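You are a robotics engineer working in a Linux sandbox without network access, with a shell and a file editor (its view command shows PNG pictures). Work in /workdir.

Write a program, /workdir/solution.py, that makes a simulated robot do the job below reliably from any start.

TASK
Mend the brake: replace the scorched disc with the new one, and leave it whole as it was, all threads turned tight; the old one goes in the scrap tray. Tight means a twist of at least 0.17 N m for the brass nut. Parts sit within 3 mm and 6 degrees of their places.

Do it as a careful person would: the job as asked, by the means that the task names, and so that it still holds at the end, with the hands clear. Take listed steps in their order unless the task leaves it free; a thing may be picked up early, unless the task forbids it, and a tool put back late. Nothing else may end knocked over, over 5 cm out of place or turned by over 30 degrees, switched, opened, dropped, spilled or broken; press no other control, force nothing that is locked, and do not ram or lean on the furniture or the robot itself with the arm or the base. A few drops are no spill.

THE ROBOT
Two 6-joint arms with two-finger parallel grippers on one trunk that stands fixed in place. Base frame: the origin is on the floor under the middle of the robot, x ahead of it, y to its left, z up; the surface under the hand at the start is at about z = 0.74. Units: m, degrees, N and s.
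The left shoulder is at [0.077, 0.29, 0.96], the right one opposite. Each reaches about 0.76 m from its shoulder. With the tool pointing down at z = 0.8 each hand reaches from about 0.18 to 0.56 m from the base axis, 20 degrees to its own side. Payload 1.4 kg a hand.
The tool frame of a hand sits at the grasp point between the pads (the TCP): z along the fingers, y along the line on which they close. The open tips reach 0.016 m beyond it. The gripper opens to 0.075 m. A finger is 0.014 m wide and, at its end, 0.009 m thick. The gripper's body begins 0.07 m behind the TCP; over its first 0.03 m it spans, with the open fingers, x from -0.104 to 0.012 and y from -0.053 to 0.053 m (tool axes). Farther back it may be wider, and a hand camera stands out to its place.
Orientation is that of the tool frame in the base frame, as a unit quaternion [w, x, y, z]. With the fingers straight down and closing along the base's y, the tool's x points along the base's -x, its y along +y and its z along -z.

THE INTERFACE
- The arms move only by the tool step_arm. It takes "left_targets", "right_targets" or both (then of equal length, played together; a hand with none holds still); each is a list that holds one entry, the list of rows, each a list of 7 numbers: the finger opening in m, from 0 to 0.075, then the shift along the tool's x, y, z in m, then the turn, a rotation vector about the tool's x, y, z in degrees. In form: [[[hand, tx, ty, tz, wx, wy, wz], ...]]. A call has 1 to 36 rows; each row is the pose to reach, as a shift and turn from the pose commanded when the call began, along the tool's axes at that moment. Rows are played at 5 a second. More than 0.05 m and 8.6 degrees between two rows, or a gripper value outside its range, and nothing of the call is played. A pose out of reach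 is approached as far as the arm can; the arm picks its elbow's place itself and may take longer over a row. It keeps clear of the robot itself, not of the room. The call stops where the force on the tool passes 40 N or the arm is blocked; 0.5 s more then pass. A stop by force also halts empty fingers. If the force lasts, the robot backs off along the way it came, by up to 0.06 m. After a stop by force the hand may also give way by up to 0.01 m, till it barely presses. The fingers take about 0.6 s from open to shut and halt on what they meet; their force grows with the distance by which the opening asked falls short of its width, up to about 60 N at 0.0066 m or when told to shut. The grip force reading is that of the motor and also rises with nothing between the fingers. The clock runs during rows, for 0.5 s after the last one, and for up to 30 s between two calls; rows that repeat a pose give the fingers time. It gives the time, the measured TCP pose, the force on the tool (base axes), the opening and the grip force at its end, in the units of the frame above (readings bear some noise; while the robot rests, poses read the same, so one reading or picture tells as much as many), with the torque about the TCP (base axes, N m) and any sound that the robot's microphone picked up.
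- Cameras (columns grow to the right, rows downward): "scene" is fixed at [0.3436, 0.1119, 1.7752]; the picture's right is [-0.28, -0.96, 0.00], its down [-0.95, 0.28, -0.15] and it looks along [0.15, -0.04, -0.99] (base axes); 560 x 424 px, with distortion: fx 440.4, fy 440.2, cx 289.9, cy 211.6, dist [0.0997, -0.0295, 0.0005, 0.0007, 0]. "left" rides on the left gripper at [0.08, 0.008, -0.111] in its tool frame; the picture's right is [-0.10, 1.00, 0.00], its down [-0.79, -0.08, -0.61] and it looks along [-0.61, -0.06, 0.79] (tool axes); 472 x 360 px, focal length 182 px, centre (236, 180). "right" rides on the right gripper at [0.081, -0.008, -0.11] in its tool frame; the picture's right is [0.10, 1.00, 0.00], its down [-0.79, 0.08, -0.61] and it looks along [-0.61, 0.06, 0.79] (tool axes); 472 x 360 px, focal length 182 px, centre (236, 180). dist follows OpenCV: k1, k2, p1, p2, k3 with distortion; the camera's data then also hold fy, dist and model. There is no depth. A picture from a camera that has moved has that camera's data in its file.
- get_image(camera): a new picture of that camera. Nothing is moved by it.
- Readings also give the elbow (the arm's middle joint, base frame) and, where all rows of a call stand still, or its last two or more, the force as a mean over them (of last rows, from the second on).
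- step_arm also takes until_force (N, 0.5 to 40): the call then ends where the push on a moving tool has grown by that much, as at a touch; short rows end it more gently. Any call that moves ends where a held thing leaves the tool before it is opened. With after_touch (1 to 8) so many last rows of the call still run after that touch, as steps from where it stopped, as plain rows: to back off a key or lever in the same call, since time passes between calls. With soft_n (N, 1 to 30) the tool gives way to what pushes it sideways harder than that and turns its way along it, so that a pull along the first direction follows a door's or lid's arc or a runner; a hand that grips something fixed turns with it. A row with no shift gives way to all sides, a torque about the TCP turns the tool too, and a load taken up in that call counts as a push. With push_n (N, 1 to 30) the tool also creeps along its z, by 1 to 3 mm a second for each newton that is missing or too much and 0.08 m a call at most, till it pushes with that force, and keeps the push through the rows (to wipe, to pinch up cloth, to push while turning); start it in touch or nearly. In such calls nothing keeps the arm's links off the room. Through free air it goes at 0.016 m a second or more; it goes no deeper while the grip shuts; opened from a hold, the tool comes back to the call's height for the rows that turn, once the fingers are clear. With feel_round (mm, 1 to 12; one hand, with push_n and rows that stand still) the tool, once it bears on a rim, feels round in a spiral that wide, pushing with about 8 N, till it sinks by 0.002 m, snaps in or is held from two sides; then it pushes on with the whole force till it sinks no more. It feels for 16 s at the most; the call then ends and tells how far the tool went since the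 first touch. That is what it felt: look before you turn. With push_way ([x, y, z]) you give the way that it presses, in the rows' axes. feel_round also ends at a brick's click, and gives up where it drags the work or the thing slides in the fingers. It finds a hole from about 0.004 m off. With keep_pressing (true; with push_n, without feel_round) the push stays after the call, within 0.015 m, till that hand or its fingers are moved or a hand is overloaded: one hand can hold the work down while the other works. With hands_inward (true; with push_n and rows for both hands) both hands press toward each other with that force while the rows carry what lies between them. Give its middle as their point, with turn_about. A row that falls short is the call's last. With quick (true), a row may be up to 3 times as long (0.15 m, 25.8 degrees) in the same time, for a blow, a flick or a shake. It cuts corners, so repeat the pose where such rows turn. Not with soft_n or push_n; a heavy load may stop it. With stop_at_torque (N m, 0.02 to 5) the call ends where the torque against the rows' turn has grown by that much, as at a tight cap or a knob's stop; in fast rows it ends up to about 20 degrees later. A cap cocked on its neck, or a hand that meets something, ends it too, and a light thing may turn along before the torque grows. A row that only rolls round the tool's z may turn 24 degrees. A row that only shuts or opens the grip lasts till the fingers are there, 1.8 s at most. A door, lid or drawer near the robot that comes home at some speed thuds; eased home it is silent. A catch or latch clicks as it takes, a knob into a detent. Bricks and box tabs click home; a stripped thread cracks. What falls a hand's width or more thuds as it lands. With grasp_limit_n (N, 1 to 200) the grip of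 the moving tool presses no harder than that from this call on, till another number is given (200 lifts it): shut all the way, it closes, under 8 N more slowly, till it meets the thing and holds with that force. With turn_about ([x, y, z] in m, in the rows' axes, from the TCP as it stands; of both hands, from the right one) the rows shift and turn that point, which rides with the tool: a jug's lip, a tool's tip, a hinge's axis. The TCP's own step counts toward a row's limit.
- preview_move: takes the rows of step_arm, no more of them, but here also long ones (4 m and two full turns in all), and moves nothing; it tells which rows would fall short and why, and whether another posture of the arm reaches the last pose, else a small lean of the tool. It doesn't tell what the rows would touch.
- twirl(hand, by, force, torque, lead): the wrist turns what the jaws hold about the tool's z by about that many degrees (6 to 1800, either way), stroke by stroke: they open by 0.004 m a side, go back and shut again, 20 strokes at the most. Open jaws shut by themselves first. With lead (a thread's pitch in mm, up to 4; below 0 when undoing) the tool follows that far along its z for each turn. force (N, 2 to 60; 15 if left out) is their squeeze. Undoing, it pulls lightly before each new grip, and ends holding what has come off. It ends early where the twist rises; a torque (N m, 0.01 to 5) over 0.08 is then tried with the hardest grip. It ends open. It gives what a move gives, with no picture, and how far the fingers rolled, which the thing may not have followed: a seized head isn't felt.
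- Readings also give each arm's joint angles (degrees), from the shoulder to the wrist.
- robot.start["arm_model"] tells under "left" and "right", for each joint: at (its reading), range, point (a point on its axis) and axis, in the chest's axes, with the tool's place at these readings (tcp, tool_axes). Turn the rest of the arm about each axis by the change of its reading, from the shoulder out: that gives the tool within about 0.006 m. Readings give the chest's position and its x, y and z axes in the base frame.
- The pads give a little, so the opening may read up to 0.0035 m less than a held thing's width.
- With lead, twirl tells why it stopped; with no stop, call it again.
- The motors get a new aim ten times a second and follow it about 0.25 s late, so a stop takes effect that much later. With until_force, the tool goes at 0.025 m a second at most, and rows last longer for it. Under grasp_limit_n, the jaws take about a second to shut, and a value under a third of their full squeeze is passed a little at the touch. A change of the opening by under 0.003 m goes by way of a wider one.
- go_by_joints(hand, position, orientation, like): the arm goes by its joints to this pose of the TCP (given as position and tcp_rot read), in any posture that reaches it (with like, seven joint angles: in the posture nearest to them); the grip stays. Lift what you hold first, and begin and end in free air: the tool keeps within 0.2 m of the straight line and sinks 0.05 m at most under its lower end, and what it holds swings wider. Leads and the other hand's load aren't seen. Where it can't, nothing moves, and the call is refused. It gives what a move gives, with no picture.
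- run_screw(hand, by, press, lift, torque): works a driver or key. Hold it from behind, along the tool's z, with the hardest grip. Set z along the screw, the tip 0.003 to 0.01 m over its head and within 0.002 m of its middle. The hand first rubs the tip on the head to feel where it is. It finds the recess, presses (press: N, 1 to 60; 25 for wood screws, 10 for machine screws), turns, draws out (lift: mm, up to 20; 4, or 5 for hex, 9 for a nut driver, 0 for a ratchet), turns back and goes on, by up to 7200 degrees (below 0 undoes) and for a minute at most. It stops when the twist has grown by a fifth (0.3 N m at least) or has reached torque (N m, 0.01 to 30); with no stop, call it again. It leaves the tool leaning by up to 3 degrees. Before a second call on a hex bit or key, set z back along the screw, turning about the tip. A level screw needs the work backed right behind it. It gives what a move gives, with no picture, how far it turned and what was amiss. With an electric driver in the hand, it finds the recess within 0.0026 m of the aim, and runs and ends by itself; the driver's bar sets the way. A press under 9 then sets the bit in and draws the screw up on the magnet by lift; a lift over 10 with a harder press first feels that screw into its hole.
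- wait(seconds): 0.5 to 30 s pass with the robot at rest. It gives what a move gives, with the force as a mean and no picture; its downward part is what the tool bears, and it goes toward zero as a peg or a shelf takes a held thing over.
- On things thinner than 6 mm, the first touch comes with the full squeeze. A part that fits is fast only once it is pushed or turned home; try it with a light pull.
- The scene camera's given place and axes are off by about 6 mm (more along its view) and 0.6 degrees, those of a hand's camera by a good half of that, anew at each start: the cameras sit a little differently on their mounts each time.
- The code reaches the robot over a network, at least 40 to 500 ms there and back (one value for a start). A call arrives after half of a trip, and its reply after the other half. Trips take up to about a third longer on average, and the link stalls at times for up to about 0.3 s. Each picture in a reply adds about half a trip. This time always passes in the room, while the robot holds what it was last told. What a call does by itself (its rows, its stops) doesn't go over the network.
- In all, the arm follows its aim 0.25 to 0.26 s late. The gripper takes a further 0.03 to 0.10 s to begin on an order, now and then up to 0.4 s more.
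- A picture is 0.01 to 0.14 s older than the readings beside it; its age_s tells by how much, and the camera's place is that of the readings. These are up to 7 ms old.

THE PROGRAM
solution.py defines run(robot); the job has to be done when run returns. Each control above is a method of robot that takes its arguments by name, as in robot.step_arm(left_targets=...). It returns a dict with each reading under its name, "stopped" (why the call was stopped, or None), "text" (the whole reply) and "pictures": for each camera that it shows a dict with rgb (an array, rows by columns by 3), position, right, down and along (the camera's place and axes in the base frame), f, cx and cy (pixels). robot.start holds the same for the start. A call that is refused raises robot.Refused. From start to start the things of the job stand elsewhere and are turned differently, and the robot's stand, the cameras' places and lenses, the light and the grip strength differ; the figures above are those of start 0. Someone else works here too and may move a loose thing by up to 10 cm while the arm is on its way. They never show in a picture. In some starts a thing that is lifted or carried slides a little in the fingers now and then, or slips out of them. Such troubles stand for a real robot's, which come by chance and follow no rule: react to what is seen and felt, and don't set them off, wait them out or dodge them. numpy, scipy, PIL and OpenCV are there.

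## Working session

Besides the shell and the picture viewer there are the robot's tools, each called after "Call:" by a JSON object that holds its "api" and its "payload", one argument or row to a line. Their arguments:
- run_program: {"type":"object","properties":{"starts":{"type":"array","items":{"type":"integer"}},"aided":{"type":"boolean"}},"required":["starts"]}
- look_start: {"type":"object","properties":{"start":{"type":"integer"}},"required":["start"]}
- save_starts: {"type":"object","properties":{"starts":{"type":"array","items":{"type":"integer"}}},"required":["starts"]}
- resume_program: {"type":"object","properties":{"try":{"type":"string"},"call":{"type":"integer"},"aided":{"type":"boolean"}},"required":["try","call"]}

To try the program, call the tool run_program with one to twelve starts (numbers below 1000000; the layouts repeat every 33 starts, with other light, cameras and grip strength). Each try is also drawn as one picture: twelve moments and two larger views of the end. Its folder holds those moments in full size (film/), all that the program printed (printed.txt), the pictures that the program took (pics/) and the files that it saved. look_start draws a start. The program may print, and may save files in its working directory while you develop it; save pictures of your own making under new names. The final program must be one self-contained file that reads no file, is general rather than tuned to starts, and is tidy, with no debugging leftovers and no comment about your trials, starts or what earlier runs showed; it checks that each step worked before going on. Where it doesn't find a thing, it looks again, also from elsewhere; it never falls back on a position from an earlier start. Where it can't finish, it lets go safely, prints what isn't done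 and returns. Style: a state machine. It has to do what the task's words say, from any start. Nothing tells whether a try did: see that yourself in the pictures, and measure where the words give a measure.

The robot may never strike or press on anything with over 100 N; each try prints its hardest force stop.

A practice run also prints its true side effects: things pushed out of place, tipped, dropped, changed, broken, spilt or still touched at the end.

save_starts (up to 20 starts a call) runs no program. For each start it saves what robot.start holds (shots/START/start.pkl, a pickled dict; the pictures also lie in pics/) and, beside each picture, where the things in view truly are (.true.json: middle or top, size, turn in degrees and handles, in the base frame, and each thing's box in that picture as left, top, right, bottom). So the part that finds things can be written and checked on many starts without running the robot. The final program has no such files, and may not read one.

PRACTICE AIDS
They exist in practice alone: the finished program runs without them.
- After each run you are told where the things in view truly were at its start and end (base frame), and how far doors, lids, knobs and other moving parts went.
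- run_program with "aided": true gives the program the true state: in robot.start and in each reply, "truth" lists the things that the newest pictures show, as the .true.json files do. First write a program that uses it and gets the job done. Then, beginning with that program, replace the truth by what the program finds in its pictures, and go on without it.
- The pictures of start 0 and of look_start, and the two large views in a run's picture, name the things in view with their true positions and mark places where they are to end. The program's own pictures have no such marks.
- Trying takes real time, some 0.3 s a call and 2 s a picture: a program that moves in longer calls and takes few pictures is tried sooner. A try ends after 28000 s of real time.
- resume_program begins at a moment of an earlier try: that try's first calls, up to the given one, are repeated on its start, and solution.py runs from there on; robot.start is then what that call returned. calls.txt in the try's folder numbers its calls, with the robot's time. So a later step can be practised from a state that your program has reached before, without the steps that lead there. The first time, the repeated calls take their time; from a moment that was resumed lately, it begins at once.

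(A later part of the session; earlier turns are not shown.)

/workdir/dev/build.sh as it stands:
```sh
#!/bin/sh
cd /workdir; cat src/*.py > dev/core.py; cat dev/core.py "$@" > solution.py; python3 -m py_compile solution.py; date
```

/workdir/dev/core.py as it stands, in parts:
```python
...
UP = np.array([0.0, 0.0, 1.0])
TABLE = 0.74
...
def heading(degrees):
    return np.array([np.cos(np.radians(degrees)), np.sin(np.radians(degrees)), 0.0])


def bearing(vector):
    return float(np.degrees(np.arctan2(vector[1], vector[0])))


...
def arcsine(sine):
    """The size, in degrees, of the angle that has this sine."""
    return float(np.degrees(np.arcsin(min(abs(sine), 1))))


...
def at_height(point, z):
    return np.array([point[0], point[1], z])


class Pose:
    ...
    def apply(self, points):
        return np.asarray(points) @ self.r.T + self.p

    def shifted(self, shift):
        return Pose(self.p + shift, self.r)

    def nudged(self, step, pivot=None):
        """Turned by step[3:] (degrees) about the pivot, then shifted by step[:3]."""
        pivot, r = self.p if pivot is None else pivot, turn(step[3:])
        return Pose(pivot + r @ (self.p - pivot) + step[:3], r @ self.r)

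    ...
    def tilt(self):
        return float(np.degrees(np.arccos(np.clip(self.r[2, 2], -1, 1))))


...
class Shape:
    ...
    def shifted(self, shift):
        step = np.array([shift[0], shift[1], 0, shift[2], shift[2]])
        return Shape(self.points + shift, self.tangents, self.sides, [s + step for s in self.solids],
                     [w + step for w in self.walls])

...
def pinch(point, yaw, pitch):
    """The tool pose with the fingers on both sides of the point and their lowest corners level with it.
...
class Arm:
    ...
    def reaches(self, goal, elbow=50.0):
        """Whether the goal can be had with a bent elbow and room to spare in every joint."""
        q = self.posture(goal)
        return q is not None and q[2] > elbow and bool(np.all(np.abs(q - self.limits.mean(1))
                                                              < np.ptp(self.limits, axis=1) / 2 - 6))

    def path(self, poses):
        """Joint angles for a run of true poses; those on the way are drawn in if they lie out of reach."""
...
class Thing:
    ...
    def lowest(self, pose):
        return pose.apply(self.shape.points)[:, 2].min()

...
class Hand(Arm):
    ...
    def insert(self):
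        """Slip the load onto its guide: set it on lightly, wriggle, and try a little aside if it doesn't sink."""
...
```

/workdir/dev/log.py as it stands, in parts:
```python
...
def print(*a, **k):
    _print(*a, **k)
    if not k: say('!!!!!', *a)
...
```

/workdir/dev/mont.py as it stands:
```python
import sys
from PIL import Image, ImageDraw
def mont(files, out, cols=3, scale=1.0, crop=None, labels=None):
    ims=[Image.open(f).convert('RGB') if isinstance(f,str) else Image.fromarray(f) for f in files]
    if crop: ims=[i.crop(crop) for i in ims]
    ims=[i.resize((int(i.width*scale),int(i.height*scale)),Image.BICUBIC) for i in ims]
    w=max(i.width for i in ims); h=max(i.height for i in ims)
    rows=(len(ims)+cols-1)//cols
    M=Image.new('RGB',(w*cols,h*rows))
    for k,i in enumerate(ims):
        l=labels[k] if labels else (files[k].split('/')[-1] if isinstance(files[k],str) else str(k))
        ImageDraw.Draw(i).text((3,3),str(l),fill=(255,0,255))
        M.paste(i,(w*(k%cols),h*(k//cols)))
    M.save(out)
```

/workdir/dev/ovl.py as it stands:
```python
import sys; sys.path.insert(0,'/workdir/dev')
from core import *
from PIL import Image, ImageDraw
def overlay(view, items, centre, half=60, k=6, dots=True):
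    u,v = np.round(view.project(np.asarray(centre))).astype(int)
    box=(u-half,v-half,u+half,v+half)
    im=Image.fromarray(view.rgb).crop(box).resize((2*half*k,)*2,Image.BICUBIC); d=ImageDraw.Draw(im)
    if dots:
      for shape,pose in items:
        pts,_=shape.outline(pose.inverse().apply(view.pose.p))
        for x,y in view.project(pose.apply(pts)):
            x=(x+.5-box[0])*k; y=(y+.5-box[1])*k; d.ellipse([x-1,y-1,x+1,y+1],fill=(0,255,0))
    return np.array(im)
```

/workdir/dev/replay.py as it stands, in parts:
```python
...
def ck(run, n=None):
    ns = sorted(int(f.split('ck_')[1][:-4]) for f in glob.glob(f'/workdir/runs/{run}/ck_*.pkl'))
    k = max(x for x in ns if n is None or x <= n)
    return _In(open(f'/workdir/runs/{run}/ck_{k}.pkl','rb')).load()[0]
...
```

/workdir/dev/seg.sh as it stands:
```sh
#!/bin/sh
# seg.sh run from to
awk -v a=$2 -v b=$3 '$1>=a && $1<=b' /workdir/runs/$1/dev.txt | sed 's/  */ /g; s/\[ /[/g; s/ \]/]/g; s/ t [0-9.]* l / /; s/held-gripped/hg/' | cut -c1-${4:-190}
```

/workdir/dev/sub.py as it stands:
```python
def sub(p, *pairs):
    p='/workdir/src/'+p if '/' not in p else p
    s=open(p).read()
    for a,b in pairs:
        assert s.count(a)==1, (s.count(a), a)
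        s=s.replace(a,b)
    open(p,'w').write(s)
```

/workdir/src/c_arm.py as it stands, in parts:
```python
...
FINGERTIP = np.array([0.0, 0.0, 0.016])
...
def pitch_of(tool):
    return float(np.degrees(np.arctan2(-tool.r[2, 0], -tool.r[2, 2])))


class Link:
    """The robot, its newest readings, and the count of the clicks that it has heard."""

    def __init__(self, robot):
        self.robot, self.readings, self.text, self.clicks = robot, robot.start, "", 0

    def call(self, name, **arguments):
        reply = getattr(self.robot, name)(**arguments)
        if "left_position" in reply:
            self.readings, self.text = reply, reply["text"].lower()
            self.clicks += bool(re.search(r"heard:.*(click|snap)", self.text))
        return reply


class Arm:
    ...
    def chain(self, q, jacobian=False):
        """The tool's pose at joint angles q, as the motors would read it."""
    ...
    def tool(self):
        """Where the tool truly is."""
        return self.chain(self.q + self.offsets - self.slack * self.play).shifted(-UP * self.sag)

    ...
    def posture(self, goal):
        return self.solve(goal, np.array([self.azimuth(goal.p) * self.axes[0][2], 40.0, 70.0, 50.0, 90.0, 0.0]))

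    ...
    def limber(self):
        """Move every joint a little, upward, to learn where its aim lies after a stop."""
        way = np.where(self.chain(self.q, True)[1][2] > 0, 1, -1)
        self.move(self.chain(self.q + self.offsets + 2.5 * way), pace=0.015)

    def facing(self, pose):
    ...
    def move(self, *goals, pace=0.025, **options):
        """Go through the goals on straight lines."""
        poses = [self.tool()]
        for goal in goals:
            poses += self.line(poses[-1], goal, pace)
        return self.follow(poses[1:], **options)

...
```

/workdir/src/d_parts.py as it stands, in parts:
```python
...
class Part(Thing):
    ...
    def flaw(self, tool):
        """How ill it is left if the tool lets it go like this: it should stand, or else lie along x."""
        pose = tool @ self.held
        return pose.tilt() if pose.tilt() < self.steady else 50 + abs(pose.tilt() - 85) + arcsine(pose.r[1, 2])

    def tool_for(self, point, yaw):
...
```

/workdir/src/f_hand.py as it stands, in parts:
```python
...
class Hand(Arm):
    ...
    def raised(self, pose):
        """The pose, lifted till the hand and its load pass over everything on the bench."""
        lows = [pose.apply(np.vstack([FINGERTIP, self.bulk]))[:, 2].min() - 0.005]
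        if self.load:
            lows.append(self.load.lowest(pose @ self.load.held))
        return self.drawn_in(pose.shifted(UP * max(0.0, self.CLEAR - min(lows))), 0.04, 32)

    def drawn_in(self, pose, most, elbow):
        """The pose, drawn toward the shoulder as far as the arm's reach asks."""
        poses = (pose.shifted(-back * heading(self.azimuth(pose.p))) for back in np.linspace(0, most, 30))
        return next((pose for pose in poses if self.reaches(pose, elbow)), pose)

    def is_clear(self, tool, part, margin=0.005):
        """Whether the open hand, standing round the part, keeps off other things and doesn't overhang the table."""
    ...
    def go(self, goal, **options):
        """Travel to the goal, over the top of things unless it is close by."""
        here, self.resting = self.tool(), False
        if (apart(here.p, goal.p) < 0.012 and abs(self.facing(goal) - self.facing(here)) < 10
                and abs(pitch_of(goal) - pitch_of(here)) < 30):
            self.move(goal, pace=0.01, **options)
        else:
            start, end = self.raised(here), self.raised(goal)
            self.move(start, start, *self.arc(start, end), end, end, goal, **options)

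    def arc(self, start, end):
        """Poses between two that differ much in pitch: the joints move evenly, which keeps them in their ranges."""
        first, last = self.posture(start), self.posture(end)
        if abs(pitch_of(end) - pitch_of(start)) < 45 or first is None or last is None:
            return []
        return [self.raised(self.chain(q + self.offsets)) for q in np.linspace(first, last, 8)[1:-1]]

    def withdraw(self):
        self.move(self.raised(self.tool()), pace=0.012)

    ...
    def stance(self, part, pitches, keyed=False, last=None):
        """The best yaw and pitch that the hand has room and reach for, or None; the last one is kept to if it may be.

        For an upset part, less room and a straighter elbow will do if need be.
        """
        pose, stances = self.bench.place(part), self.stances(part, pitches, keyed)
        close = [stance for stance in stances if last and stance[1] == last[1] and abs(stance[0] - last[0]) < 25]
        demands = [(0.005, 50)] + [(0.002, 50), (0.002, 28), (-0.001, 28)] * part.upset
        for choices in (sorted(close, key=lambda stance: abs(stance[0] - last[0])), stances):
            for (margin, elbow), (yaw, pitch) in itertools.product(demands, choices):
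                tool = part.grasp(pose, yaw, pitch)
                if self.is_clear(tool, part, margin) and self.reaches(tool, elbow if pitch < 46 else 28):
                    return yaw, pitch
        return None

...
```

View /workdir/runs/021_start211/film.png

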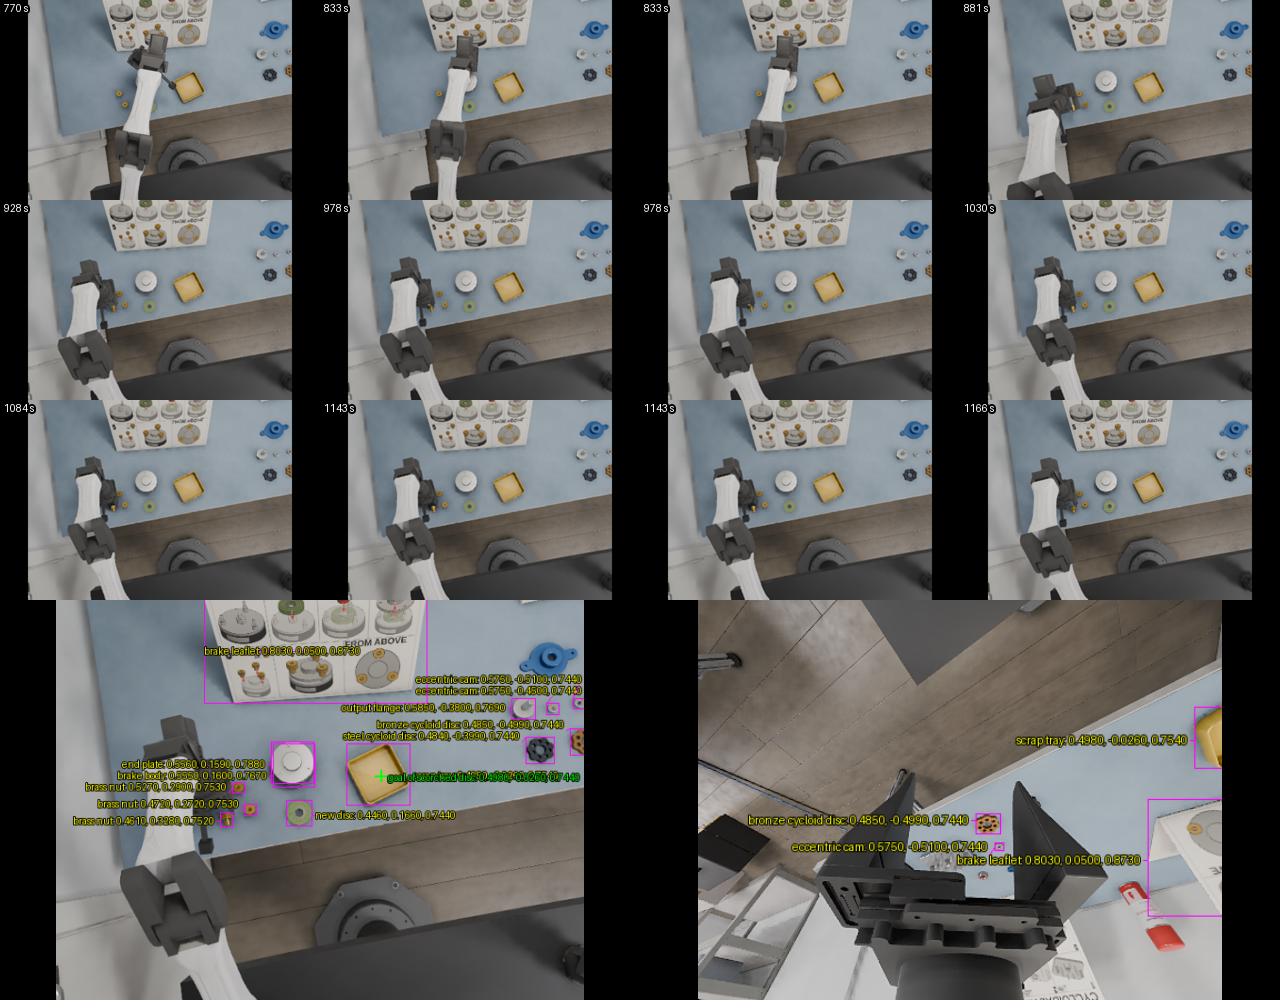

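```bash
cd /workdir; dev/build.sh dev/log.py; cat dev/replay.py; grep -E "=====|!!!!!|hunt nut|regain|stance|landing|QUIT" runs/019_start222/dev.txt | cut -c1-150 | head -60; cat > dev/t_pr.py <<'E'
import sys; sys.path.insert(0,'/workdir/dev')
from replay import *
job = ck('021_start211', 67)
job = job[0] if isinstance(job, tuple) else job
h = job.left
print(h.limits)
for r in (0.26,0.29,0.32,0.35,0.38,0.42,0.46,0.5):
    p = at_height(h.points[0] + r*heading(5), TABLE+0.004)
    row=[]
    for sw in (-90,-60,-30,0,30,60,90):
        ok=[pt for pt in range(-70,80,2) if h.reaches(pinch(p,5+sw,pt),28) and pinch(p,5+sw,pt).apply(h.bulk)[:,2].min()>TABLE+0.006]
        row.append('%4d..%3d'%(min(ok),max(ok)) if ok else '    -    ')
    print(r, ' '.join(row))
E
export OMP_NUM_THREADS=1; python3 dev/t_pr.py
```

```text
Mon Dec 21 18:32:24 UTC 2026
"""Views of a logged run with the calibration of its last checkpoint."""
import sys, pickle, glob; sys.path.insert(0,'/workdir/dev')
import core
from core import *
from ovl import overlay
from mont import mont
np.set_printoptions(precision=4, suppress=True, linewidth=200)
class _In(pickle.Unpickler):
    def persistent_load(self, pid): return None if pid == 'Link()' else getattr(core, pid)
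def ck(run, n=None):
    ns = sorted(int(f.split('ck_')[1][:-4]) for f in glob.glob(f'/workdir/runs/{run}/ck_*.pkl'))
    k = max(x for x in ns if n is None or x <= n)
    return _In(open(f'/workdir/runs/{run}/ck_{k}.pkl','rb')).load()[0]
_L = {}
def log(run):
    if run not in _L:
        if len(_L) > 2: _L.pop(next(iter(_L)))
        _L[run] = sum((pickle.load(open(f,'rb')) for f in sorted(glob.glob(f'/workdir/runs/{run}/log*.pkl'))), [])
    return _L[run]
def view(run, i):
    L = log(run); name, kw, o = L[i]; assert name == 'get_image', name
    side = kw['camera']; A = getattr(ck(run), side)
    class R: start = L[0][2]
    A.link = Link(R); A.link.readings = next(L[j][2] for j in range(i, -1, -1) if 'left_position' in L[j][2])
    A.q = A.read(); A.slack = np.zeros(6)
    v = View(o['pictures'][side], A.tool() @ A.mount, A.gain); v.cover_gripper(A.mount, A.width())
    v.rgb, v.truth, v.tool, v.i, v.arm = o['pictures'][side]['rgb'], o.get('truth'), A.tool(), i, A
    return v
def shots(run, a=0, b=10**9): return [i for i, e in enumerate(log(run)) if e[0] == 'get_image' and a <= i <= b]
def true(v, name): return [t for t in v.truth if t['name'] == name and 'centre' in t]
3 ===== hunt nut real 253
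11  hunt nut True 4 views 43 fits [0.64 0.65 0.65 0.69 0.7  0.75] 429.3 41.0 750.8 y-153.6 t90.1
19  hunt nut True 4 views 10 fits [0.6  0.62 0.67 0.68 0.77 0.79] 429.9 42.6 750.3 y-153.0 t87.8
19  regain nut upset True fitted False
19 ===== stand_up nut real 290
19  stance left [30.  4.] awk 42
19  stance left [30.  4.] awk 42
21  stance left [30.  4.] awk 42
31  landing [0.472 0.25  0.74 ] yaw -7 pitch 14 tilt 83
33  landing [0.472 0.25  0.74 ] yaw -7 pitch 10 tilt 87
39 ===== hunt nut real 349
47  hunt nut True 4 views 62 fits [0.52 0.55 0.55 0.57 0.57 0.58] 499.4 246.1 749.8 y-5.1 t92.0
47  regain nut upset True fitted False
47 ===== stand_up nut real 369
47  stance left [-7. 48.] awk 2
47  stance left [-7. 48.] awk 2
49  stance left [-7. 48.] awk 3
57  landing [0.472 0.25  0.74 ] yaw 73 pitch -37 tilt 0
59  landing [0.472 0.25  0.74 ] yaw 73 pitch -37 tilt 0
65 !!!!! stand_up: the nut is not where it was
66 ===== hunt nut real 407
74  hunt nut True 4 views 28 fits [0.62 0.63 0.68 0.68 0.78 0.83] 472.7 252.7 765.2 y0.4 t177.4
74  regain nut upset True fitted False
74 ===== stand_up nut real 427
74  stance left [-7. 48.] awk 90
74  stance left [-7. 48.] awk 90
76  stance left [-6. 48.] awk 92
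84  landing [0.37  0.294 0.74 ] yaw -1 pitch -34 tilt 96
86  landing [0.372 0.294 0.74 ] yaw -1 pitch -34 tilt 98
92 ===== hunt nut real 460
100  hunt nut True 4 views 26 fits [0.69 0.7  0.75 0.76 0.78 0.79] 390.8 291.6 743.0 y3.5 t71.1
100  regain nut upset True fitted False
100 ===== stand_up nut real 475
100  stance left [ 4. 32.] awk 0
100  stance left [ 4. 32.] awk 0
102  stance left [ 3. 32.] awk 0
110  landing [0.472 0.25  0.74 ] yaw 73 pitch -37 tilt 0
111 !!!!! stand_up: the left arm was stopped: stopped in row 13 (left hand): the held thing left the tool; the commanded pose is now the measured one
114 ===== hunt nut real 499
122  hunt nut True 4 views 23 fits [0.52 0.74 0.76 0.77 0.78 0.83] 402.4 254.5 743.7 y-160.4 t71.3
122  regain nut upset True fitted False
122 ===== stand_up nut real 516
122  stance left [ 17. -20.] awk 1
122  stance left [ 17. -20.] awk 1
124  stance left [ 17. -20.] awk 7
132  landing [0.472 0.25  0.74 ] yaw -7 pitch 55 tilt 0
134  landing [0.472 0.25  0.74 ] yaw -7 pitch 54 tilt 0
141 QUIT before unscrew
[[-148.  173.]
 [ -88.  118.]
 [   2.  175.]
 [ -88.   88.]
 [   2.  178.]
 [-118.  118.]]
0.26  -40.. 40  -40.. 52  -40.. 48  -40.. 40  -40.. 48  -40.. 52  -40.. 38
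0.29  -40.. 42  -40.. 52  -40.. 52  -36.. 48  -40.. 52  -40.. 52  -40.. 40
0.32  -40.. 44  -40.. 52  -36.. 52  -32.. 52  -36.. 52  -40.. 52  -40.. 42
0.35  -40.. 46  -40.. 52  -30.. 52  -26.. 52  -30.. 52  -40.. 52  -40.. 44
0.38  -40.. 48  -38.. 52  -24.. 52  -20.. 52  -24.. 52  -38.. 52  -40.. 46
0.42  -40.. 50  -28.. 52  -16.. 52  -14.. 52  -16.. 52  -28.. 52  -40.. 48
0.46  -40.. 52  -16.. 52   -8.. 52   -6.. 52   -8.. 52  -16.. 52  -40.. 50
0.5  -34.. 48   -2.. 52    4.. 52    4.. 52    4.. 52   -2.. 52  -34.. 48
```

```bash
cd /workdir/dev; python3 - <<'E'
from sub import sub
sub('d_parts.py', ('''        """How ill it is left if the tool lets it go like this: it should stand, or else lie along x."""
        pose = tool @ self.held
        return pose.tilt() if pose.tilt() < self.steady else 50 + abs(pose.tilt() - 85) + arcsine(pose.r[1, 2])
''', '''        """How ill it is left if the tool lets it go like this: it should stand, or else lie with its top toward -x."""
        pose = tool @ self.held
        if pose.tilt() < self.steady:
            return pose.tilt()
        return 50 + abs(pose.tilt() - 85) + abs(bearing(-pose.r[:, 2])) / 3
'''))
E
cd ..; dev/build.sh dev/log.py; cd dev; export OMP_NUM_THREADS=1; python3 mock.py 0 6 2>&1 | tail -4; cd ..; dev/build.sh dev/log.py dev/x_res.py
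```

```text
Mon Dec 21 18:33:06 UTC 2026
start 0 The brake is mended.
   clock 1398.6 calls 450 pics 179 cpu 16 [('l', 'collar', 24), ('l', 'new', 24), ('l', 'nut', 12), ('l', 'nut', 28), ('l', 'old', 24), ('l', 'plate', 24), ('r', 'old', 24)]
start 6 The brake is mended.
   clock 1394.3 calls 449 pics 179 cpu 16 [('l', 'collar', 24), ('l', 'new', 24), ('l', 'nut', 12), ('l', 'nut', 28), ('l', 'old', 24), ('l', 'plate', 24), ('r', 'new', 32)]
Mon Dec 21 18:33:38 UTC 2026
```

Call:
{"api": "resume_program", "payload": {
  "try": "018_start211",
  "call": 255,
  "aided": true
}}

```text
start 211: the program ran to its end; ended at 956 s after 78 calls; force stops 0; side effects: brake nut is still touched; picture: runs/022_start211/film.png
truly, at the start (base frame, m): new disc middle [0.446, 0.166, 0.744], turned -5.0 degrees; end plate middle [0.555, 0.16, 0.788], turned -90.0 degrees; brass nut middle [0.594, 0.16, 0.798], turned -90.0 degrees; brass nut middle [0.536, 0.194, 0.798], turned -90.0 degrees; brass nut middle [0.536, 0.126, 0.798], turned -90.0 degrees; scrap tray top [0.498, -0.026, 0.744], turned 106.0 degrees; scrap tray middle [0.498, -0.026, 0.754], turned 106.0 degrees; brake body middle [0.555, 0.16, 0.767], turned -90.0 degrees; door lever middle [0.189, 0.622, 1.021], turned to -0.0 degrees (shut 0.0, open 40.0)
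truly, at the end (base frame, m): new disc middle [0.446, 0.166, 0.744], turned -5.0 degrees; end plate middle [0.556, 0.159, 0.788], turned -90.0 degrees; brass nut middle [0.473, 0.419, 1.043], turned -152.0 degrees; brass nut middle [0.472, 0.272, 0.753], turned -38.0 degrees; brass nut middle [0.527, 0.29, 0.753], turned -79.0 degrees; scorched disc middle [0.556, 0.159, 0.774], turned -90.0 degrees; scrap tray top [0.498, -0.026, 0.744], turned 106.0 degrees; door lever middle [0.189, 0.622, 1.021], turned to -0.0 degrees (shut 0.0, open 40.0); steel cycloid disc middle [0.484, -0.399, 0.744], turned -55.0 degrees; bronze cycloid disc middle [0.485, -0.499, 0.744], turned -75.0 degrees; brake body middle [0.555, 0.16, 0.767], turned -90.0 degrees; output flange middle [0.585, -0.38, 0.769], turned -80.0 degrees; eccentric cam middle [0.575, -0.45, 0.744], turned 20.0 degrees; eccentric cam middle [0.575, -0.51, 0.744], turned -50.0 degrees
truly, parts that move: door lever turns from 0 (shut) to 40 (open) degrees: -0 at the start, -0 to -0 on the way, -0 at the end
stand_up: the left arm does not reach [0.459 0.348 0.854]
put_away: the left arm does not reach [0.46  0.351 0.858]
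put_away: the left arm does not reach [0.46  0.353 0.863]
put_away: the left arm does not reach [0.461 0.358 0.872]
put_away: the left arm does not reach [0.461 0.365 0.883]
put_away: the left arm does not reach [0.458 0.371 0.897]
put_away: the left arm does not reach [0.459 0.373 0.903]
put_away: the left arm does not reach [0.46  0.375 0.914]
recover: the left arm does not reach [0.464 0.444 1.059]
recover: the left arm does not reach [0.464 0.444 1.059]
recover: the left arm does not reach [0.463 0.444 1.059]
```

```bash
cd /workdir; dev/seg.sh 022_start211 22 78 200 | grep -v "^[0-9]* views_round" | head -90
```

```text
22 take<pass_on [618.8 140. 768.9] y-21 [-0.5 0.5 -1.8 0.2 0.4 0.1] F [2.9, -0.4, -2.7] Mz 0.01 op 0.0229 31.1 
23 withdraw<take [620.7 140. 852.6] y-21 [1.8 0.1 6.4 -0.1 -0.6 -0.] F [-4.2, 1.0, -2.4] Mz 0.01 op 0.0229 30.7 
24 truth P 556 159 788 y-90 | N 621 136 843 y55 t71
24 load nut q [0.67 0.67] 609.0 144.1 841.1 y-201.0 t73.8 hg [-0.6 -0.4 3.4 1.3 4.4 1.]
24 landing [0.458 0.332 0.74] yaw 95 pitch 18 tilt 84
25 put<park [456.1 332.5 794.6] y95 [-1.5 -0.8 -4.9 -0.3 0.4 0.3] F [1.5, -0.9, 0.5] Mz -0.01 op 0.0229 30.9 
26 truth N 460 325 789 y179 t82
26 load nut q [0.64 0.64] 457.9 318.6 784.1 y-84.0 t79.3 hg [0.7 0.5 2.1 0.4 -0.3 1.8]
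26 landing [0.456 0.342 0.74] yaw 96 pitch 14 tilt 83
27 put<park [455.3 343. 798.3] y96 [-0.2 -0.7 -1.2 -0.1 -0.1 -0.2] F [4.3, 0.1, -1.6] Mz 0.05 op 0.0229 31.2 
28 truth N 459 335 792 y-177 t86
28 load nut q [0.65 0.65] 457.5 328.6 788.8 y-83.0 t83.1 hg [0.7 0.8 2. 0.4 -0.2 1.6]
28 landing [0.456 0.342 0.74] yaw 96 pitch 10 tilt 87
29 set_down<put [455.3 342.9 764.7] y96 [-0.1 -1.3 -1. -0.1 -0.2 -0.] F [1.0, -0.6, 1.2] Mz 0.06 op 0.0228 31.0 
30 set_down<put [456.4 343.8 757.2] y96 [1. -0.4 -0.4 0.1 -0.3 0.] F [-2.2, -0.3, 2.4] Mz 0.01 op 0.0228 31.3 
31 grip<let_go<set_down [456.6 343.2 757.6] y96 F [-0.7, -0.3, -0.2] Mz 0.0 op 0.0357 0.0 
32 set_down<put [457.5 343.8 794.3] y96 [0.8 0.5 1.7 0.1 -0.1 0.] F [-0.3, -0.4, -2.8] Mz 0.03 op 0.0357 0.0 
33 grip<set_down<put [457.9 343.9 794.5] y96 F [-0.5, -0.7, -2.2] Mz 0.03 op 0.044 0.1 
33 ===== hunt nut real 144
35 truth N 462 335 752 y-173 t90
41 hunt nut True 4 views 336 fits [0.82 0.82 0.83 0.83 0.83 0.83] 459.5 327.7 750.8 y-82.8 t88.7
41 regain nut upset True fitted False
41 ===== stand_up nut real 174
41 stance left [-81. 48.] awk 2
41 stance left [-81. 48.] awk 2
42 take<pass_on [455.2 358.6 786.7] y-81 [-0.4 1.7 -1.9 0.1 -0.1 0.] F [-0.2, -0.7, 2.3] Mz 0.0 op 0.0355 0.1 
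43 truth O 556 159 774 y-90
43 see nut ok q [0.79] 458.0 327.2 750.3 y-83.5 t90.2
43 stance left [-81. 48.] awk 2
44 take<pass_on [454.1 357.1 768.6] y-81 [-0.1 0.5 -1. 0.1 0.1 0.] F [-0.2, -0.2, 1.8] Mz 0.01 op 0.0355 0.0 
45 see nut ok q [0.81] 457.1 326.8 750.7 y-85.2 t90.7
46 take<pass_on [454.4 356.2 757.3] y-81 [0.5 -0. -0.6 0.1 0. -0.1] F [-0.1, 1.4, 2.7] Mz -0.04 op 0.0355 0.0 
47 see nut ok q [0.79] 457.9 326.5 751.5 y-84.0 t93.0
48 grip<take<pass_on [453.9 355.8 756.1] y-81 F [1.0, 1.3, 2.6] Mz -0.01 op 0.0227 31.3 
49 take<pass_on [454.8 355.5 768.5] y-81 [0.9 -0.3 0.4 -0.1 0.3 -0.] F [0.0, 0.1, -3.7] Mz 0.01 op 0.0227 31.0 
50 withdraw<take [455.6 355. 843.] y-81 [0.8 -0.5 0.1 -0.1 0.1 0.1] F [-0.6, -0.2, -2.4] Mz 0.02 op 0.0227 30.6 
51 truth N 463 335 838 y-171 t90
51 load nut q [0.8 0.79] 459.5 325.1 836.7 y-82.5 t88.7 hg [0. -0.5 -1.7 4.5 0.5 1.3]
51 landing [0.458 0.342 0.74] yaw 76 pitch -40 tilt 0
51 !!!!! stand_up: the left arm does not reach [0.459 0.348 0.854]
52 grip<recover<attempt [455.9 355.1 843.5] y-81 F [-0.1, 0.4, -3.8] Mz 0.03 op 0.0227 31.2 
53 withdraw<recover [456. 355.1 843.6] y-81 [0.1 0. 0.1 0. -0. -0.] F [-1.4, -0.4, -2.5] Mz 0.03 op 0.0227 30.8 
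54 limber<recover [461.3 368.7 874.] y-77 [-1. 0. -1.9 0.5 0.1 -0.5] F [-0.3, -0.7, -2.3] Mz -0.02 op 0.0227 30.4 
54 ===== put_away nut real 209
54 landing [0.458 0.342 0.74] yaw 76 pitch -40 tilt 0
54 !!!!! put_away: the left arm does not reach [0.46 0.351 0.858]
55 grip<recover<attempt [461.3 368.9 874.2] y-77 F [0.5, -0.7, -3.4] Mz -0.03 op 0.0227 30.3 
56 withdraw<recover [461.3 369.1 874.9] y-77 [-0. 0.2 0.8 0. 0.1 0.2] F [1.3, 0.7, -2.3] Mz -0.04 op 0.0227 30.9 
57 limber<recover [463.4 385.2 906.4] y-72 [-1. 0.7 -1.5 0.5 0. -0.2] F [0.6, -0.1, -3.0] Mz -0.01 op 0.0227 30.4 
57 ===== put_away nut real 217
57 landing [0.458 0.342 0.74] yaw 76 pitch -40 tilt 0
57 !!!!! put_away: the left arm does not reach [0.46 0.353 0.863]
58 grip<recover<attempt [463.7 385.3 906.7] y-72 F [0.6, 0.4, -2.4] Mz -0.07 op 0.0227 31.0 
59 withdraw<recover [463.6 385.5 906.8] y-72 [-0. 0.2 0. -0.1 0.2 0.3] F [0.7, 0.9, -1.5] Mz 0.0 op 0.0227 29.9 
60 limber<recover [465.6 401.9 938.9] y-71 [-1.8 0.4 -1.7 0.4 0.5 -0.2] F [-0.5, -0.4, -2.8] Mz 0.01 op 0.0227 30.2 
60 ===== put_away nut real 226
60 landing [0.458 0.342 0.74] yaw 76 pitch -40 tilt 0
60 !!!!! put_away: the left arm does not reach [0.461 0.358 0.872]
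61 grip<recover<attempt [465.7 402. 939.2] y-71 F [-0.1, -0.8, -3.0] Mz -0.02 op 0.0227 30.7 
62 withdraw<recover [465.8 403.1 939.9] y-71 [0.1 1. 0.7 0.1 -0.3 0.] F [1.7, 2.2, -2.3] Mz -0.01 op 0.0227 30.1 
63 limber<recover [464. 419.5 971.9] y-69 [-2.5 1.3 -2.6 0.3 0.5 -0.1] F [-0.1, -0.2, -3.3] Mz 0.04 op 0.0227 30.9 
63 ===== put_away nut real 234
63 landing [0.458 0.342 0.74] yaw 76 pitch -40 tilt 0
63 !!!!! put_away: the left arm does not reach [0.461 0.365 0.883]
64 grip<recover<attempt [464.2 419.6 972.2] y-69 F [0.5, -0.8, -2.8] Mz 0.01 op 0.0227 30.5 
65 withdraw<recover [463.3 419.2 972.4] y-69 [-0.9 -0.4 0.2 -0. 0.2 -0.1] F [-0.2, -1.6, -2.4] Mz 0.02 op 0.0227 30.9 
66 limber<recover [459.8 433.1 1004.9] y-68 [-1.4 -0. -2.4 0.2 0.7 0.] F [-0.2, -1.0, -2.2] Mz 0.03 op 0.0227 30.3 
66 ===== put_away nut real 242
66 landing [0.458 0.342 0.74] yaw 76 pitch -40 tilt 0
66 !!!!! put_away: the left arm does not reach [0.458 0.371 0.897]
67 grip<recover<attempt [459.8 433.2 1005.1] y-68 F [-0.7, -1.6, -3.9] Mz 0.0 op 0.0227 30.8 
68 withdraw<recover [453.6 431.6 1004.] y-68 [0.3 0.6 -1.1 0.1 -0.1 -0.1] F [4.5, 4.4, 1.0] Mz 0.01 op 0.0227 30.3 
69 >> step_arm the left forearm leant on something, up to 6 N
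69 limber<recover [458.9 439. 1027.3] y-68 [-3.8 -15.2 -13.7 -2.1 3.3 -1.5] F [-0.5, -3.3, -4.9] Mz 0.0 op 0.0227 30.5 
69 ===== put_away nut real 249
69 landing [0.458 0.342 0.74] yaw 76 pitch -40 tilt 0
69 !!!!! put_away: the left arm does not reach [0.459 0.373 0.903]
70 >> step_arm the left forearm leant on something, up to 6 N
70 grip<recover<attempt [458.7 438.9 1027.5] y-68 F [0.1, -3.0, -4.0] Mz 0.01 op 0.0227 30.7 
71 >> step_arm the left forearm leant on something, up to 6 N
71 withdraw<recover [459.1 438.5 1028.3] y-68 [0.4 -0.5 0.8 0.1 -0.2 -0.] F [2.4, 1.7, -1.1] Mz 0.05 op 0.0227 30.1 
72 >> step_arm the left forearm leant on something, up to 9 N
72 limber<recover [462.4 437.9 1046.] y-68 [-2.9 -22.2 -21.1 -3.3 4.6 -2.5] F [0.1, -3.9, -5.8] Mz 0.08 op 0.0227 31.0 
72 ===== put_away nut real 256
72 landing [0.458 0.342 0.74] yaw 76 pitch -40 tilt 0
72 !!!!! put_away: the left arm does not reach [0.46 0.375 0.914]
73 >> step_arm the left forearm leant on something, up to 9 N
73 grip<recover<attempt [462.2 438.1 1046.6] y-68 F [-0.4, -3.8, -4.4] Mz 0.01 op 0.0227 30.3 
74 >> step_arm the left forearm leant on something, up to 9 N
74 withdraw<recover [462.2 437.3 1045.9] y-68 [0. -0.8 -0.6 -0.1 0.2 -0.] F [3.2, 0.4, -1.9] Mz 0.03 op 0.0227 30.4 
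```

```bash
cd /workdir/dev; python3 - <<'E'
from sub import sub
sub('f_hand.py', ('''        """Poses between two that differ much in pitch: the joints move evenly, which keeps them in their ranges."""
        first, last = self.posture(start), self.posture(end)
        if abs(pitch_of(end) - pitch_of(start)) < 45 or first is None or last is None:
            return []
        return [self.raised(self.chain(q + self.offsets)) for q in np.linspace(first, last, 8)[1:-1]]
''', '''        """Poses by way of which a hand that leans backward swings round in a pitch that its joints allow."""
        if min(pitch_of(start), pitch_of(end)) > -5:
            return []
        return [self.raised(pose.nudged(np.r_[0, 0, 0, pose.r[:, 1] * (pitch_of(pose) - 16)])) for pose in (start, end)]
'''))
sub('c_arm.py', ('''        """Move every joint a little, upward, to learn where its aim lies after a stop."""
        way = np.where(self.chain(self.q, True)[1][2] > 0, 1, -1)
        self.move(self.chain(self.q + self.offsets + 2.5 * way), pace=0.015)
''', '''        """After a stop, move every joint a little, upward and back, to learn where its aim lies."""
        if self.doubt.max() > 0.5:
            start, way = self.tool(), np.where(self.chain(self.q, True)[1][2] > 0, 1, -1)
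            self.move(self.chain(self.q + self.offsets + 2.0 * way), pace=0.015)
            self.move(start, pace=0.015)
'''))
E
cd ..; dev/build.sh dev/log.py; cat > dev/t_go.py <<'E'
import sys; sys.path.insert(0,'/workdir/dev')
from replay import *
job = ck('022_start211', 54)
h = job.left; nut = h.load
rng = np.random.default_rng(int(sys.argv[1]))
t = pinch(np.array([.45,.3,.8]), 30, -30); print(pitch_of(t), [round(pitch_of(p)) for p in h.arc(t, t)])
def rnd():
    while 1:
        r, az, sw, pt = rng.uniform(.29,.6), rng.uniform(-35,12), rng.uniform(-100,100), rng.uniform(-42,50)
        if rng.random() < .5: pt = rng.choice([-42,-38,48, 50])
        T = pinch(at_height(h.points[0] + r*heading(az), TABLE+0.004), az+sw, pt)
        if h.reaches(T, 28) and T.apply(h.bulk)[:,2].min() > TABLE+0.006: return T, np.round([r*100, az, sw, pt])
bad = 0
class Done(Exception): pass
def follow(poses, **k):
    run = h.path(poses); h.q = run[-1]
    d = np.abs(np.diff(run, axis=0)).max() if len(run) > 1 else 0
    global worst; worst = max(worst, d)
    low = min(min(h.chain(q+h.offsets).apply(np.vstack([FINGERTIP, h.bulk]))[:,2].min() for q in run), 9)
    return False
h.follow = follow; worst = 0; h.slack = np.zeros(6)
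for k in range(150):
    (A, a), (B, b) = rnd(), rnd()
    h.load = nut if k % 2 else None
    h.q = h.posture(A)
    try:
        stage = 'withdraw'; h.withdraw(); stage = 'go'; h.go(B.shifted(UP*rng.choice([0.03,0.04]))); stage = 'down'; h.move(B)
    except Trouble as e:
        bad += 1; print(stage, a, b, e)
print('bad', bad, 'worst step', worst)
E
export OMP_NUM_THREADS=1; python3 dev/t_go.py 1 | tail -40
```

```text
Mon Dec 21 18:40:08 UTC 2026
-29.999999999999996 [16, 16]
withdraw [ 35.  12. -51. -38.] [ 50. -14.  17.  35.] the left arm does not reach [0.41  0.367 0.843]
withdraw [ 33.  -1. -45. -38.] [ 35. -10. -10.  46.] the left arm does not reach [0.4   0.287 0.856]
go [ 29.  -4. -67. -27.] [ 58.  -1. -54.  48.] the left arm does not reach [0.632 0.296 0.852]
withdraw [ 30. -25.  26. -38.] [ 37. -24.  95. -38.] the left arm does not reach [0.339 0.177 0.856]
go [ 59.   3. -35.  48.] [ 40. -22.  39.  -8.] the left arm does not reach [0.643 0.335 0.852]
bad 5 worst step 23.617907773834688
```

```bash
cd /workdir/dev; python3 - <<'E'
from sub import sub
sub('f_hand.py', ('''        return [self.raised(pose.nudged(np.r_[0, 0, 0, pose.r[:, 1] * (pitch_of(pose) - 16)])) for pose in (start, end)]
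''', '''        return [self.raised(eased(pose, 1)) for pose in (start, end)]
'''), ('''        """The pose, lifted till the hand and its load pass over everything on the bench."""
        lows = [pose.apply(np.vstack([FINGERTIP, self.bulk]))[:, 2].min() - 0.005]
        if self.load:
            lows.append(self.load.lowest(pose @ self.load.held))
        return self.drawn_in(pose.shifted(UP * max(0.0, self.CLEAR - min(lows))), 0.04, 32)
''', '''        """The pose, lifted till the hand and its load pass over everything on the bench, and kept within reach."""
        for tool in (eased(pose, share) for share in (0, 0.15, 0.3, 0.5)):
            lows = [tool.apply(np.vstack([FINGERTIP, self.bulk]))[:, 2].min() - 0.005]
            if self.load:
                lows.append(self.load.lowest(tool @ self.load.held))
            tool = self.drawn_in(tool.shifted(UP * max(0.0, self.CLEAR - min(lows))), 0.04, 32)
            if self.reaches(tool, 32):
                break
        return tool
'''))
sub('c_arm.py', ('''class Link:
''', '''def eased(tool, share):
    """The tool pose, brought by that share toward a pitch that comes easily to the wrist."""
    return tool.nudged(np.r_[0, 0, 0, tool.r[:, 1] * share * (pitch_of(tool) - 16)])


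class Link:
'''))
E
cd ..; dev/build.sh dev/log.py; export OMP_NUM_THREADS=1; (python3 dev/t_go.py 1 | tail -10) & (python3 dev/t_go.py 2 | tail; ) ; wait; (python3 dev/t_go.py 3 | tail -10) & (python3 dev/t_go.py 4 | tail; ); wait
```

```text
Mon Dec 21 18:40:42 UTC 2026
-29.999999999999996 [16, 16]
go [ 29.  -4. -67. -27.] [ 58.  -1. -54.  48.] the left arm does not reach [0.632 0.296 0.852]
go [ 55. -28.  28.  50.] [55.  0. 15. 15.] the left arm does not reach [0.609 0.303 0.801]
go [ 59.   3. -35.  48.] [ 40. -22.  39.  -8.] the left arm does not reach [0.643 0.335 0.845]
bad 3 worst step 23.658232932604726
-29.999999999999996 [16, 16]
go [ 31. -14.  49. -38.] [58. -1. 43. 50.] the left arm does not reach [0.634 0.286 0.852]
go [ 29.   4.  -0. -25.] [ 59. -34.  58.  50.] the left arm does not reach [ 0.541 -0.033  0.852]
go [ 41.  -4. -42. -16.] [ 60. -26. -29.  48.] the left arm does not reach [0.596 0.049 0.852]
bad 3 worst step 26.858936292245097
-29.999999999999996 [16, 16]
go [ 60.   1. -43.  48.] [ 34. -22.  62. -38.] the left arm does not reach [0.65  0.316 0.85 ]
bad 1 worst step 26.19605718798816
-29.999999999999996 [16, 16]
go [58.  5. 49. 33.] [ 37. -12. -31. -18.] the left arm does not reach [0.633 0.34  0.845]
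go [ 46. -18.  16.  -5.] [ 60. -30. -19.  48.] the left arm does not reach [0.572 0.007 0.845]
go [ 36.  -7. -61.  -9.] [54. -4. 81. 29.] the left arm does not reach [0.594 0.258 0.801]
bad 3 worst step 23.38079310358313
```

```bash
cd /workdir/dev; python3 - <<'E'
from sub import sub
sub('f_hand.py', ('''        """Poses by way of which a hand that leans backward swings round in a pitch that its joints allow."""
        if min(pitch_of(start), pitch_of(end)) > -5:
            return []
        return [self.raised(eased(pose, 1)) for pose in (start, end)]
''', ''), ('''
    def arc(self, start, end):

''', '\n'), ('''            self.move(start, start, *self.arc(start, end), end, end, goal, **options)
''', '''            upright = [self.raised(eased(pose, 1)) for pose in (start, end) if pitch_of(pose) < -5]
            self.move(start, start, *upright, end, end, goal, **options)
'''), ('''        """Travel to the goal, over the top of things unless it is close by."""
''', '''        """Travel to the goal, over the top of things unless it is close by, and not leaning backward on the way."""
'''), ('''                if self.is_clear(tool, part, margin) and self.reaches(tool, elbow if pitch < 46 else 28):
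                    return yaw, pitch
''', '''                if (self.is_clear(tool, part, margin) and self.reaches(tool, elbow if pitch < 46 else 28)
                        and self.posture(tool.shifted(UP * 0.035)) is not None):
                    return yaw, pitch
'''))
E
sed -i 's/^t = pinch.*$//; s/if h.reaches(T, 28) and/if h.reaches(T, 28) and h.posture(T.shifted(UP*.04)) is not None and/' t_go.py
cd ..; dev/build.sh dev/log.py; sed -n '/def go/,/def withdraw/p' src/f_hand.py; export OMP_NUM_THREADS=1; (python3 dev/t_go.py 1 | tail -10) & (python3 dev/t_go.py 2 | tail; ) ; wait; (python3 dev/t_go.py 3 | tail -10) & (python3 dev/t_go.py 4 | tail; ); wait;  dev/build.sh dev/log.py dev/x_res.py
```

```text
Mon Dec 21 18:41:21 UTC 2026
    def go(self, goal, **options):
        """Travel to the goal, over the top of things unless it is close by, and not leaning backward on the way."""
        here, self.resting = self.tool(), False
        if (apart(here.p, goal.p) < 0.012 and abs(self.facing(goal) - self.facing(here)) < 10
                and abs(pitch_of(goal) - pitch_of(here)) < 30):
            self.move(goal, pace=0.01, **options)
        else:
            start, end = self.raised(here), self.raised(goal)
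            upright = [self.raised(eased(pose, 1)) for pose in (start, end) if pitch_of(pose) < -5]
            self.move(start, start, *upright, end, end, goal, **options)

    def withdraw(self):
bad 0 worst step 23.658232932604726
bad 0 worst step 26.858936292245097
bad 0 worst step 26.19605718798816
bad 0 worst step 25.1494685734609
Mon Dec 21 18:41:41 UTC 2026
```

Call:
{"api": "resume_program", "payload": {
  "try": "018_start211",
  "call": 255,
  "aided": true
}}

```text
start 211: the program ran to its end; ended at 936 s after 61 calls; force stops 0; side effects: none; picture: runs/023_start211/film.png
truly, at the start (base frame, m): new disc middle [0.446, 0.166, 0.744], turned -5.0 degrees; end plate middle [0.555, 0.16, 0.788], turned -90.0 degrees; brass nut middle [0.594, 0.16, 0.798], turned -90.0 degrees; brass nut middle [0.536, 0.194, 0.798], turned -90.0 degrees; brass nut middle [0.536, 0.126, 0.798], turned -90.0 degrees; scrap tray top [0.498, -0.026, 0.744], turned 106.0 degrees; scrap tray middle [0.498, -0.026, 0.754], turned 106.0 degrees; brake body middle [0.555, 0.16, 0.767], turned -90.0 degrees; door lever middle [0.189, 0.622, 1.021], turned to -0.0 degrees (shut 0.0, open 40.0)
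truly, at the end (base frame, m): new disc middle [0.446, 0.166, 0.744], turned -5.0 degrees; end plate middle [0.556, 0.159, 0.788], turned -91.0 degrees; brass nut middle [0.464, 0.331, 0.753], turned -49.0 degrees; brass nut middle [0.472, 0.272, 0.753], turned -38.0 degrees; brass nut middle [0.527, 0.29, 0.753], turned -79.0 degrees; scrap tray top [0.498, -0.026, 0.744], turned 106.0 degrees; brake body middle [0.555, 0.159, 0.767], turned -91.0 degrees; steel cycloid disc middle [0.484, -0.399, 0.744], turned -55.0 degrees; bronze cycloid disc middle [0.485, -0.499, 0.744], turned -75.0 degrees; scrap tray middle [0.498, -0.026, 0.754], turned 106.0 degrees; output flange middle [0.585, -0.38, 0.769], turned -80.0 degrees; eccentric cam middle [0.575, -0.45, 0.744], turned 20.0 degrees; eccentric cam middle [0.575, -0.51, 0.744], turned -50.0 degrees; brake leaflet middle [0.803, 0.05, 0.873], turned -97.0 degrees
truly, parts that move: door lever turns from 0 (shut) to 40 (open) degrees: -0 at the start, -0 to -0 on the way, -0 at the end
```

Call:
{"api": "resume_program", "payload": {
  "try": "018_start227",
  "call": 153,
  "aided": true
}}

```text
start 227: the program ran to its end; ended at 529 s after 65 calls; force stops 0; side effects: none; picture: runs/024_start227/film.png
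truly, at the start (base frame, m): new disc middle [0.561, 0.056, 0.744], turned 152.0 degrees; end plate middle [0.555, 0.21, 0.788], turned -90.0 degrees; brass nut middle [0.594, 0.21, 0.798], turned -90.0 degrees; brass nut middle [0.536, 0.244, 0.798], turned -90.0 degrees; brass nut middle [0.536, 0.176, 0.798], turned -90.0 degrees; scrap tray top [0.601, -0.064, 0.744], turned -101.0 degrees; brake body middle [0.555, 0.21, 0.767], turned -90.0 degrees; scrap tray middle [0.601, -0.064, 0.754], turned -101.0 degrees; steel cycloid disc middle [0.484, -0.349, 0.744], turned -55.0 degrees
truly, at the end (base frame, m): new disc middle [0.561, 0.056, 0.744], turned 152.0 degrees; end plate middle [0.555, 0.21, 0.788], turned -90.0 degrees; brass nut middle [0.594, 0.21, 0.798], turned -90.0 degrees; brass nut middle [0.475, 0.335, 0.753], turned 177.0 degrees; brass nut middle [0.528, 0.344, 0.753], turned -22.0 degrees; scrap tray top [0.601, -0.064, 0.744], turned -101.0 degrees; brake body middle [0.555, 0.21, 0.767], turned -90.0 degrees; brake leaflet middle [0.806, 0.298, 0.873], turned -97.0 degrees; bronze cycloid disc middle [0.485, -0.449, 0.744], turned -75.0 degrees; steel cycloid disc middle [0.484, -0.349, 0.744], turned -55.0 degrees; output flange middle [0.585, -0.33, 0.769], turned -80.0 degrees; scrap tray middle [0.601, -0.064, 0.754], turned -101.0 degrees; reducer base middle [0.545, -0.6, 0.761], turned -90.0 degrees
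unscrew: a nut is not on its stud
```

```bash
cd /workdir; for r in runs/023* runs/024*; do echo $r; grep -E "=====|!!!!!|hunt nut|regain|stance|landing|>>|QUIT" $r/dev.txt | cut -c1-150 | head -50; done; for r in 015_start107 015_start114; do python3 - <<E
import sys; sys.path.insert(0,'/workdir/dev')
import pickle, core
from core import *
class In(pickle.Unpickler):
    def persistent_load(self, pid): return None if pid == 'Link()' else getattr(core, pid, Shape)
j, r, _ = In(open('/workdir/runs/$r/lost.pkl','rb')).load(); print('$r', r['clock'], r['left_position'])
E
tail -3 runs/$r/calls.txt | cut -c1-200; done
```

```text
runs/023_start211
5 ===== hunt nut real 10
13  hunt nut True 4 views 3144 fits [0.57 0.59 0.6  0.6  0.63 0.64] 606.8 145.3 745.4 y-203.1 t73.7
13  regain nut upset True fitted False
13 ===== stand_up nut real 62
13  stance left [-16.  28.] awk 52
13  stance left [-16.  28.] awk 52
15  stance left [-16.  28.] awk 52
23  landing [0.458 0.332 0.74 ] yaw -85 pitch 18 tilt 85
25  landing [0.458 0.332 0.74 ] yaw -85 pitch 2 tilt 85
27  landing [0.458 0.332 0.74 ] yaw -85 pitch -2 tilt 85
33 ===== hunt nut real 146
41  hunt nut True 4 views 336 fits [0.82 0.82 0.82 0.82 0.82 0.82] 457.7 343.2 750.8 y-265.9 t90.7
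41  regain nut upset True fitted False
41 ===== stand_up nut real 175
41  stance left [91. 44.] awk 5
41  stance left [91. 44.] awk 5
43  stance left [91. 44.] awk 4
53  landing [0.458 0.332 0.74 ] yaw 75 pitch -42 tilt 0
55  landing [0.458 0.332 0.74 ] yaw 75 pitch -38 tilt 0
61 QUIT before take_off
runs/024_start227
0 ===== unscrew nut real 622
2 !!!!! unscrew: a nut is not on its stud
3 ===== hunt nut real 630
11  hunt nut True 4 views 336 fits [0.79 0.79 0.79 0.79 0.8  0.8 ] 466.8 275.6 766.3 y0.0 t178.8
19  hunt nut True 4 views 336 fits [0.79 0.79 0.79 0.79 0.79 0.8 ] 465.5 275.2 765.0 y0.0 t178.6
19  regain nut upset True fitted False
19 ===== stand_up nut real 683
19  stance left [-4. 48.] awk 91
19  stance left [-4. 48.] awk 91
21  stance left [-4. 48.] awk 87
29  landing [0.458 0.34  0.74 ] yaw 6 pitch -14 tilt 116
31  landing [0.458 0.34  0.74 ] yaw 6 pitch -14 tilt 117
36 ===== hunt nut real 722
44  hunt nut True 4 views 336 fits [0.81 0.81 0.81 0.81 0.81 0.81] 483.4 336.1 746.1 y6.0 t72.6
44  regain nut upset True fitted False
44 ===== stand_up nut real 740
44  stance left [ 5. 32.] awk 0
44  stance left [ 5. 32.] awk 0
46  stance left [ 5. 32.] awk 0
56  landing [0.458 0.34  0.74 ] yaw 76 pitch -37 tilt 0
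58  landing [0.458 0.34  0.74 ] yaw 76 pitch -37 tilt 0
65 QUIT before unscrew
015_start107 1004.5 [0.54, 0.0643, 0.8169]
321 1004.5 s wait
322 1004.9 s get_image
323 1005.5 s get_image
015_start114 359.1 [0.426, 0.3354, 0.8569]
127 359.1 s wait
128 359.2 s get_image
129 359.3 s get_image
```

```bash
cd /workdir; cp -r src src_bak_1905; dev/build.sh dev/log.py; cat > dev/sum.sh <<'E'
#!/bin/sh
# sum.sh runprefix : troubles and notable events of each try
for r in /workdir/runs/$1*; do echo "## $(basename $r) $(tail -1 $r/printed.txt 2>/dev/null | cut -c1-100)"; grep -E "!!!!!|>>| hunt |FAILED" $r/dev.txt | grep -v -E "heard: .?(a )?(click|snap|pop)|The brake is mended|stop_at_torque|torque against" | cut -c1-${2:-170} | head -${3:-14}; done
E
chmod +x dev/sum.sh
```

```text
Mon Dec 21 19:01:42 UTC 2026
```

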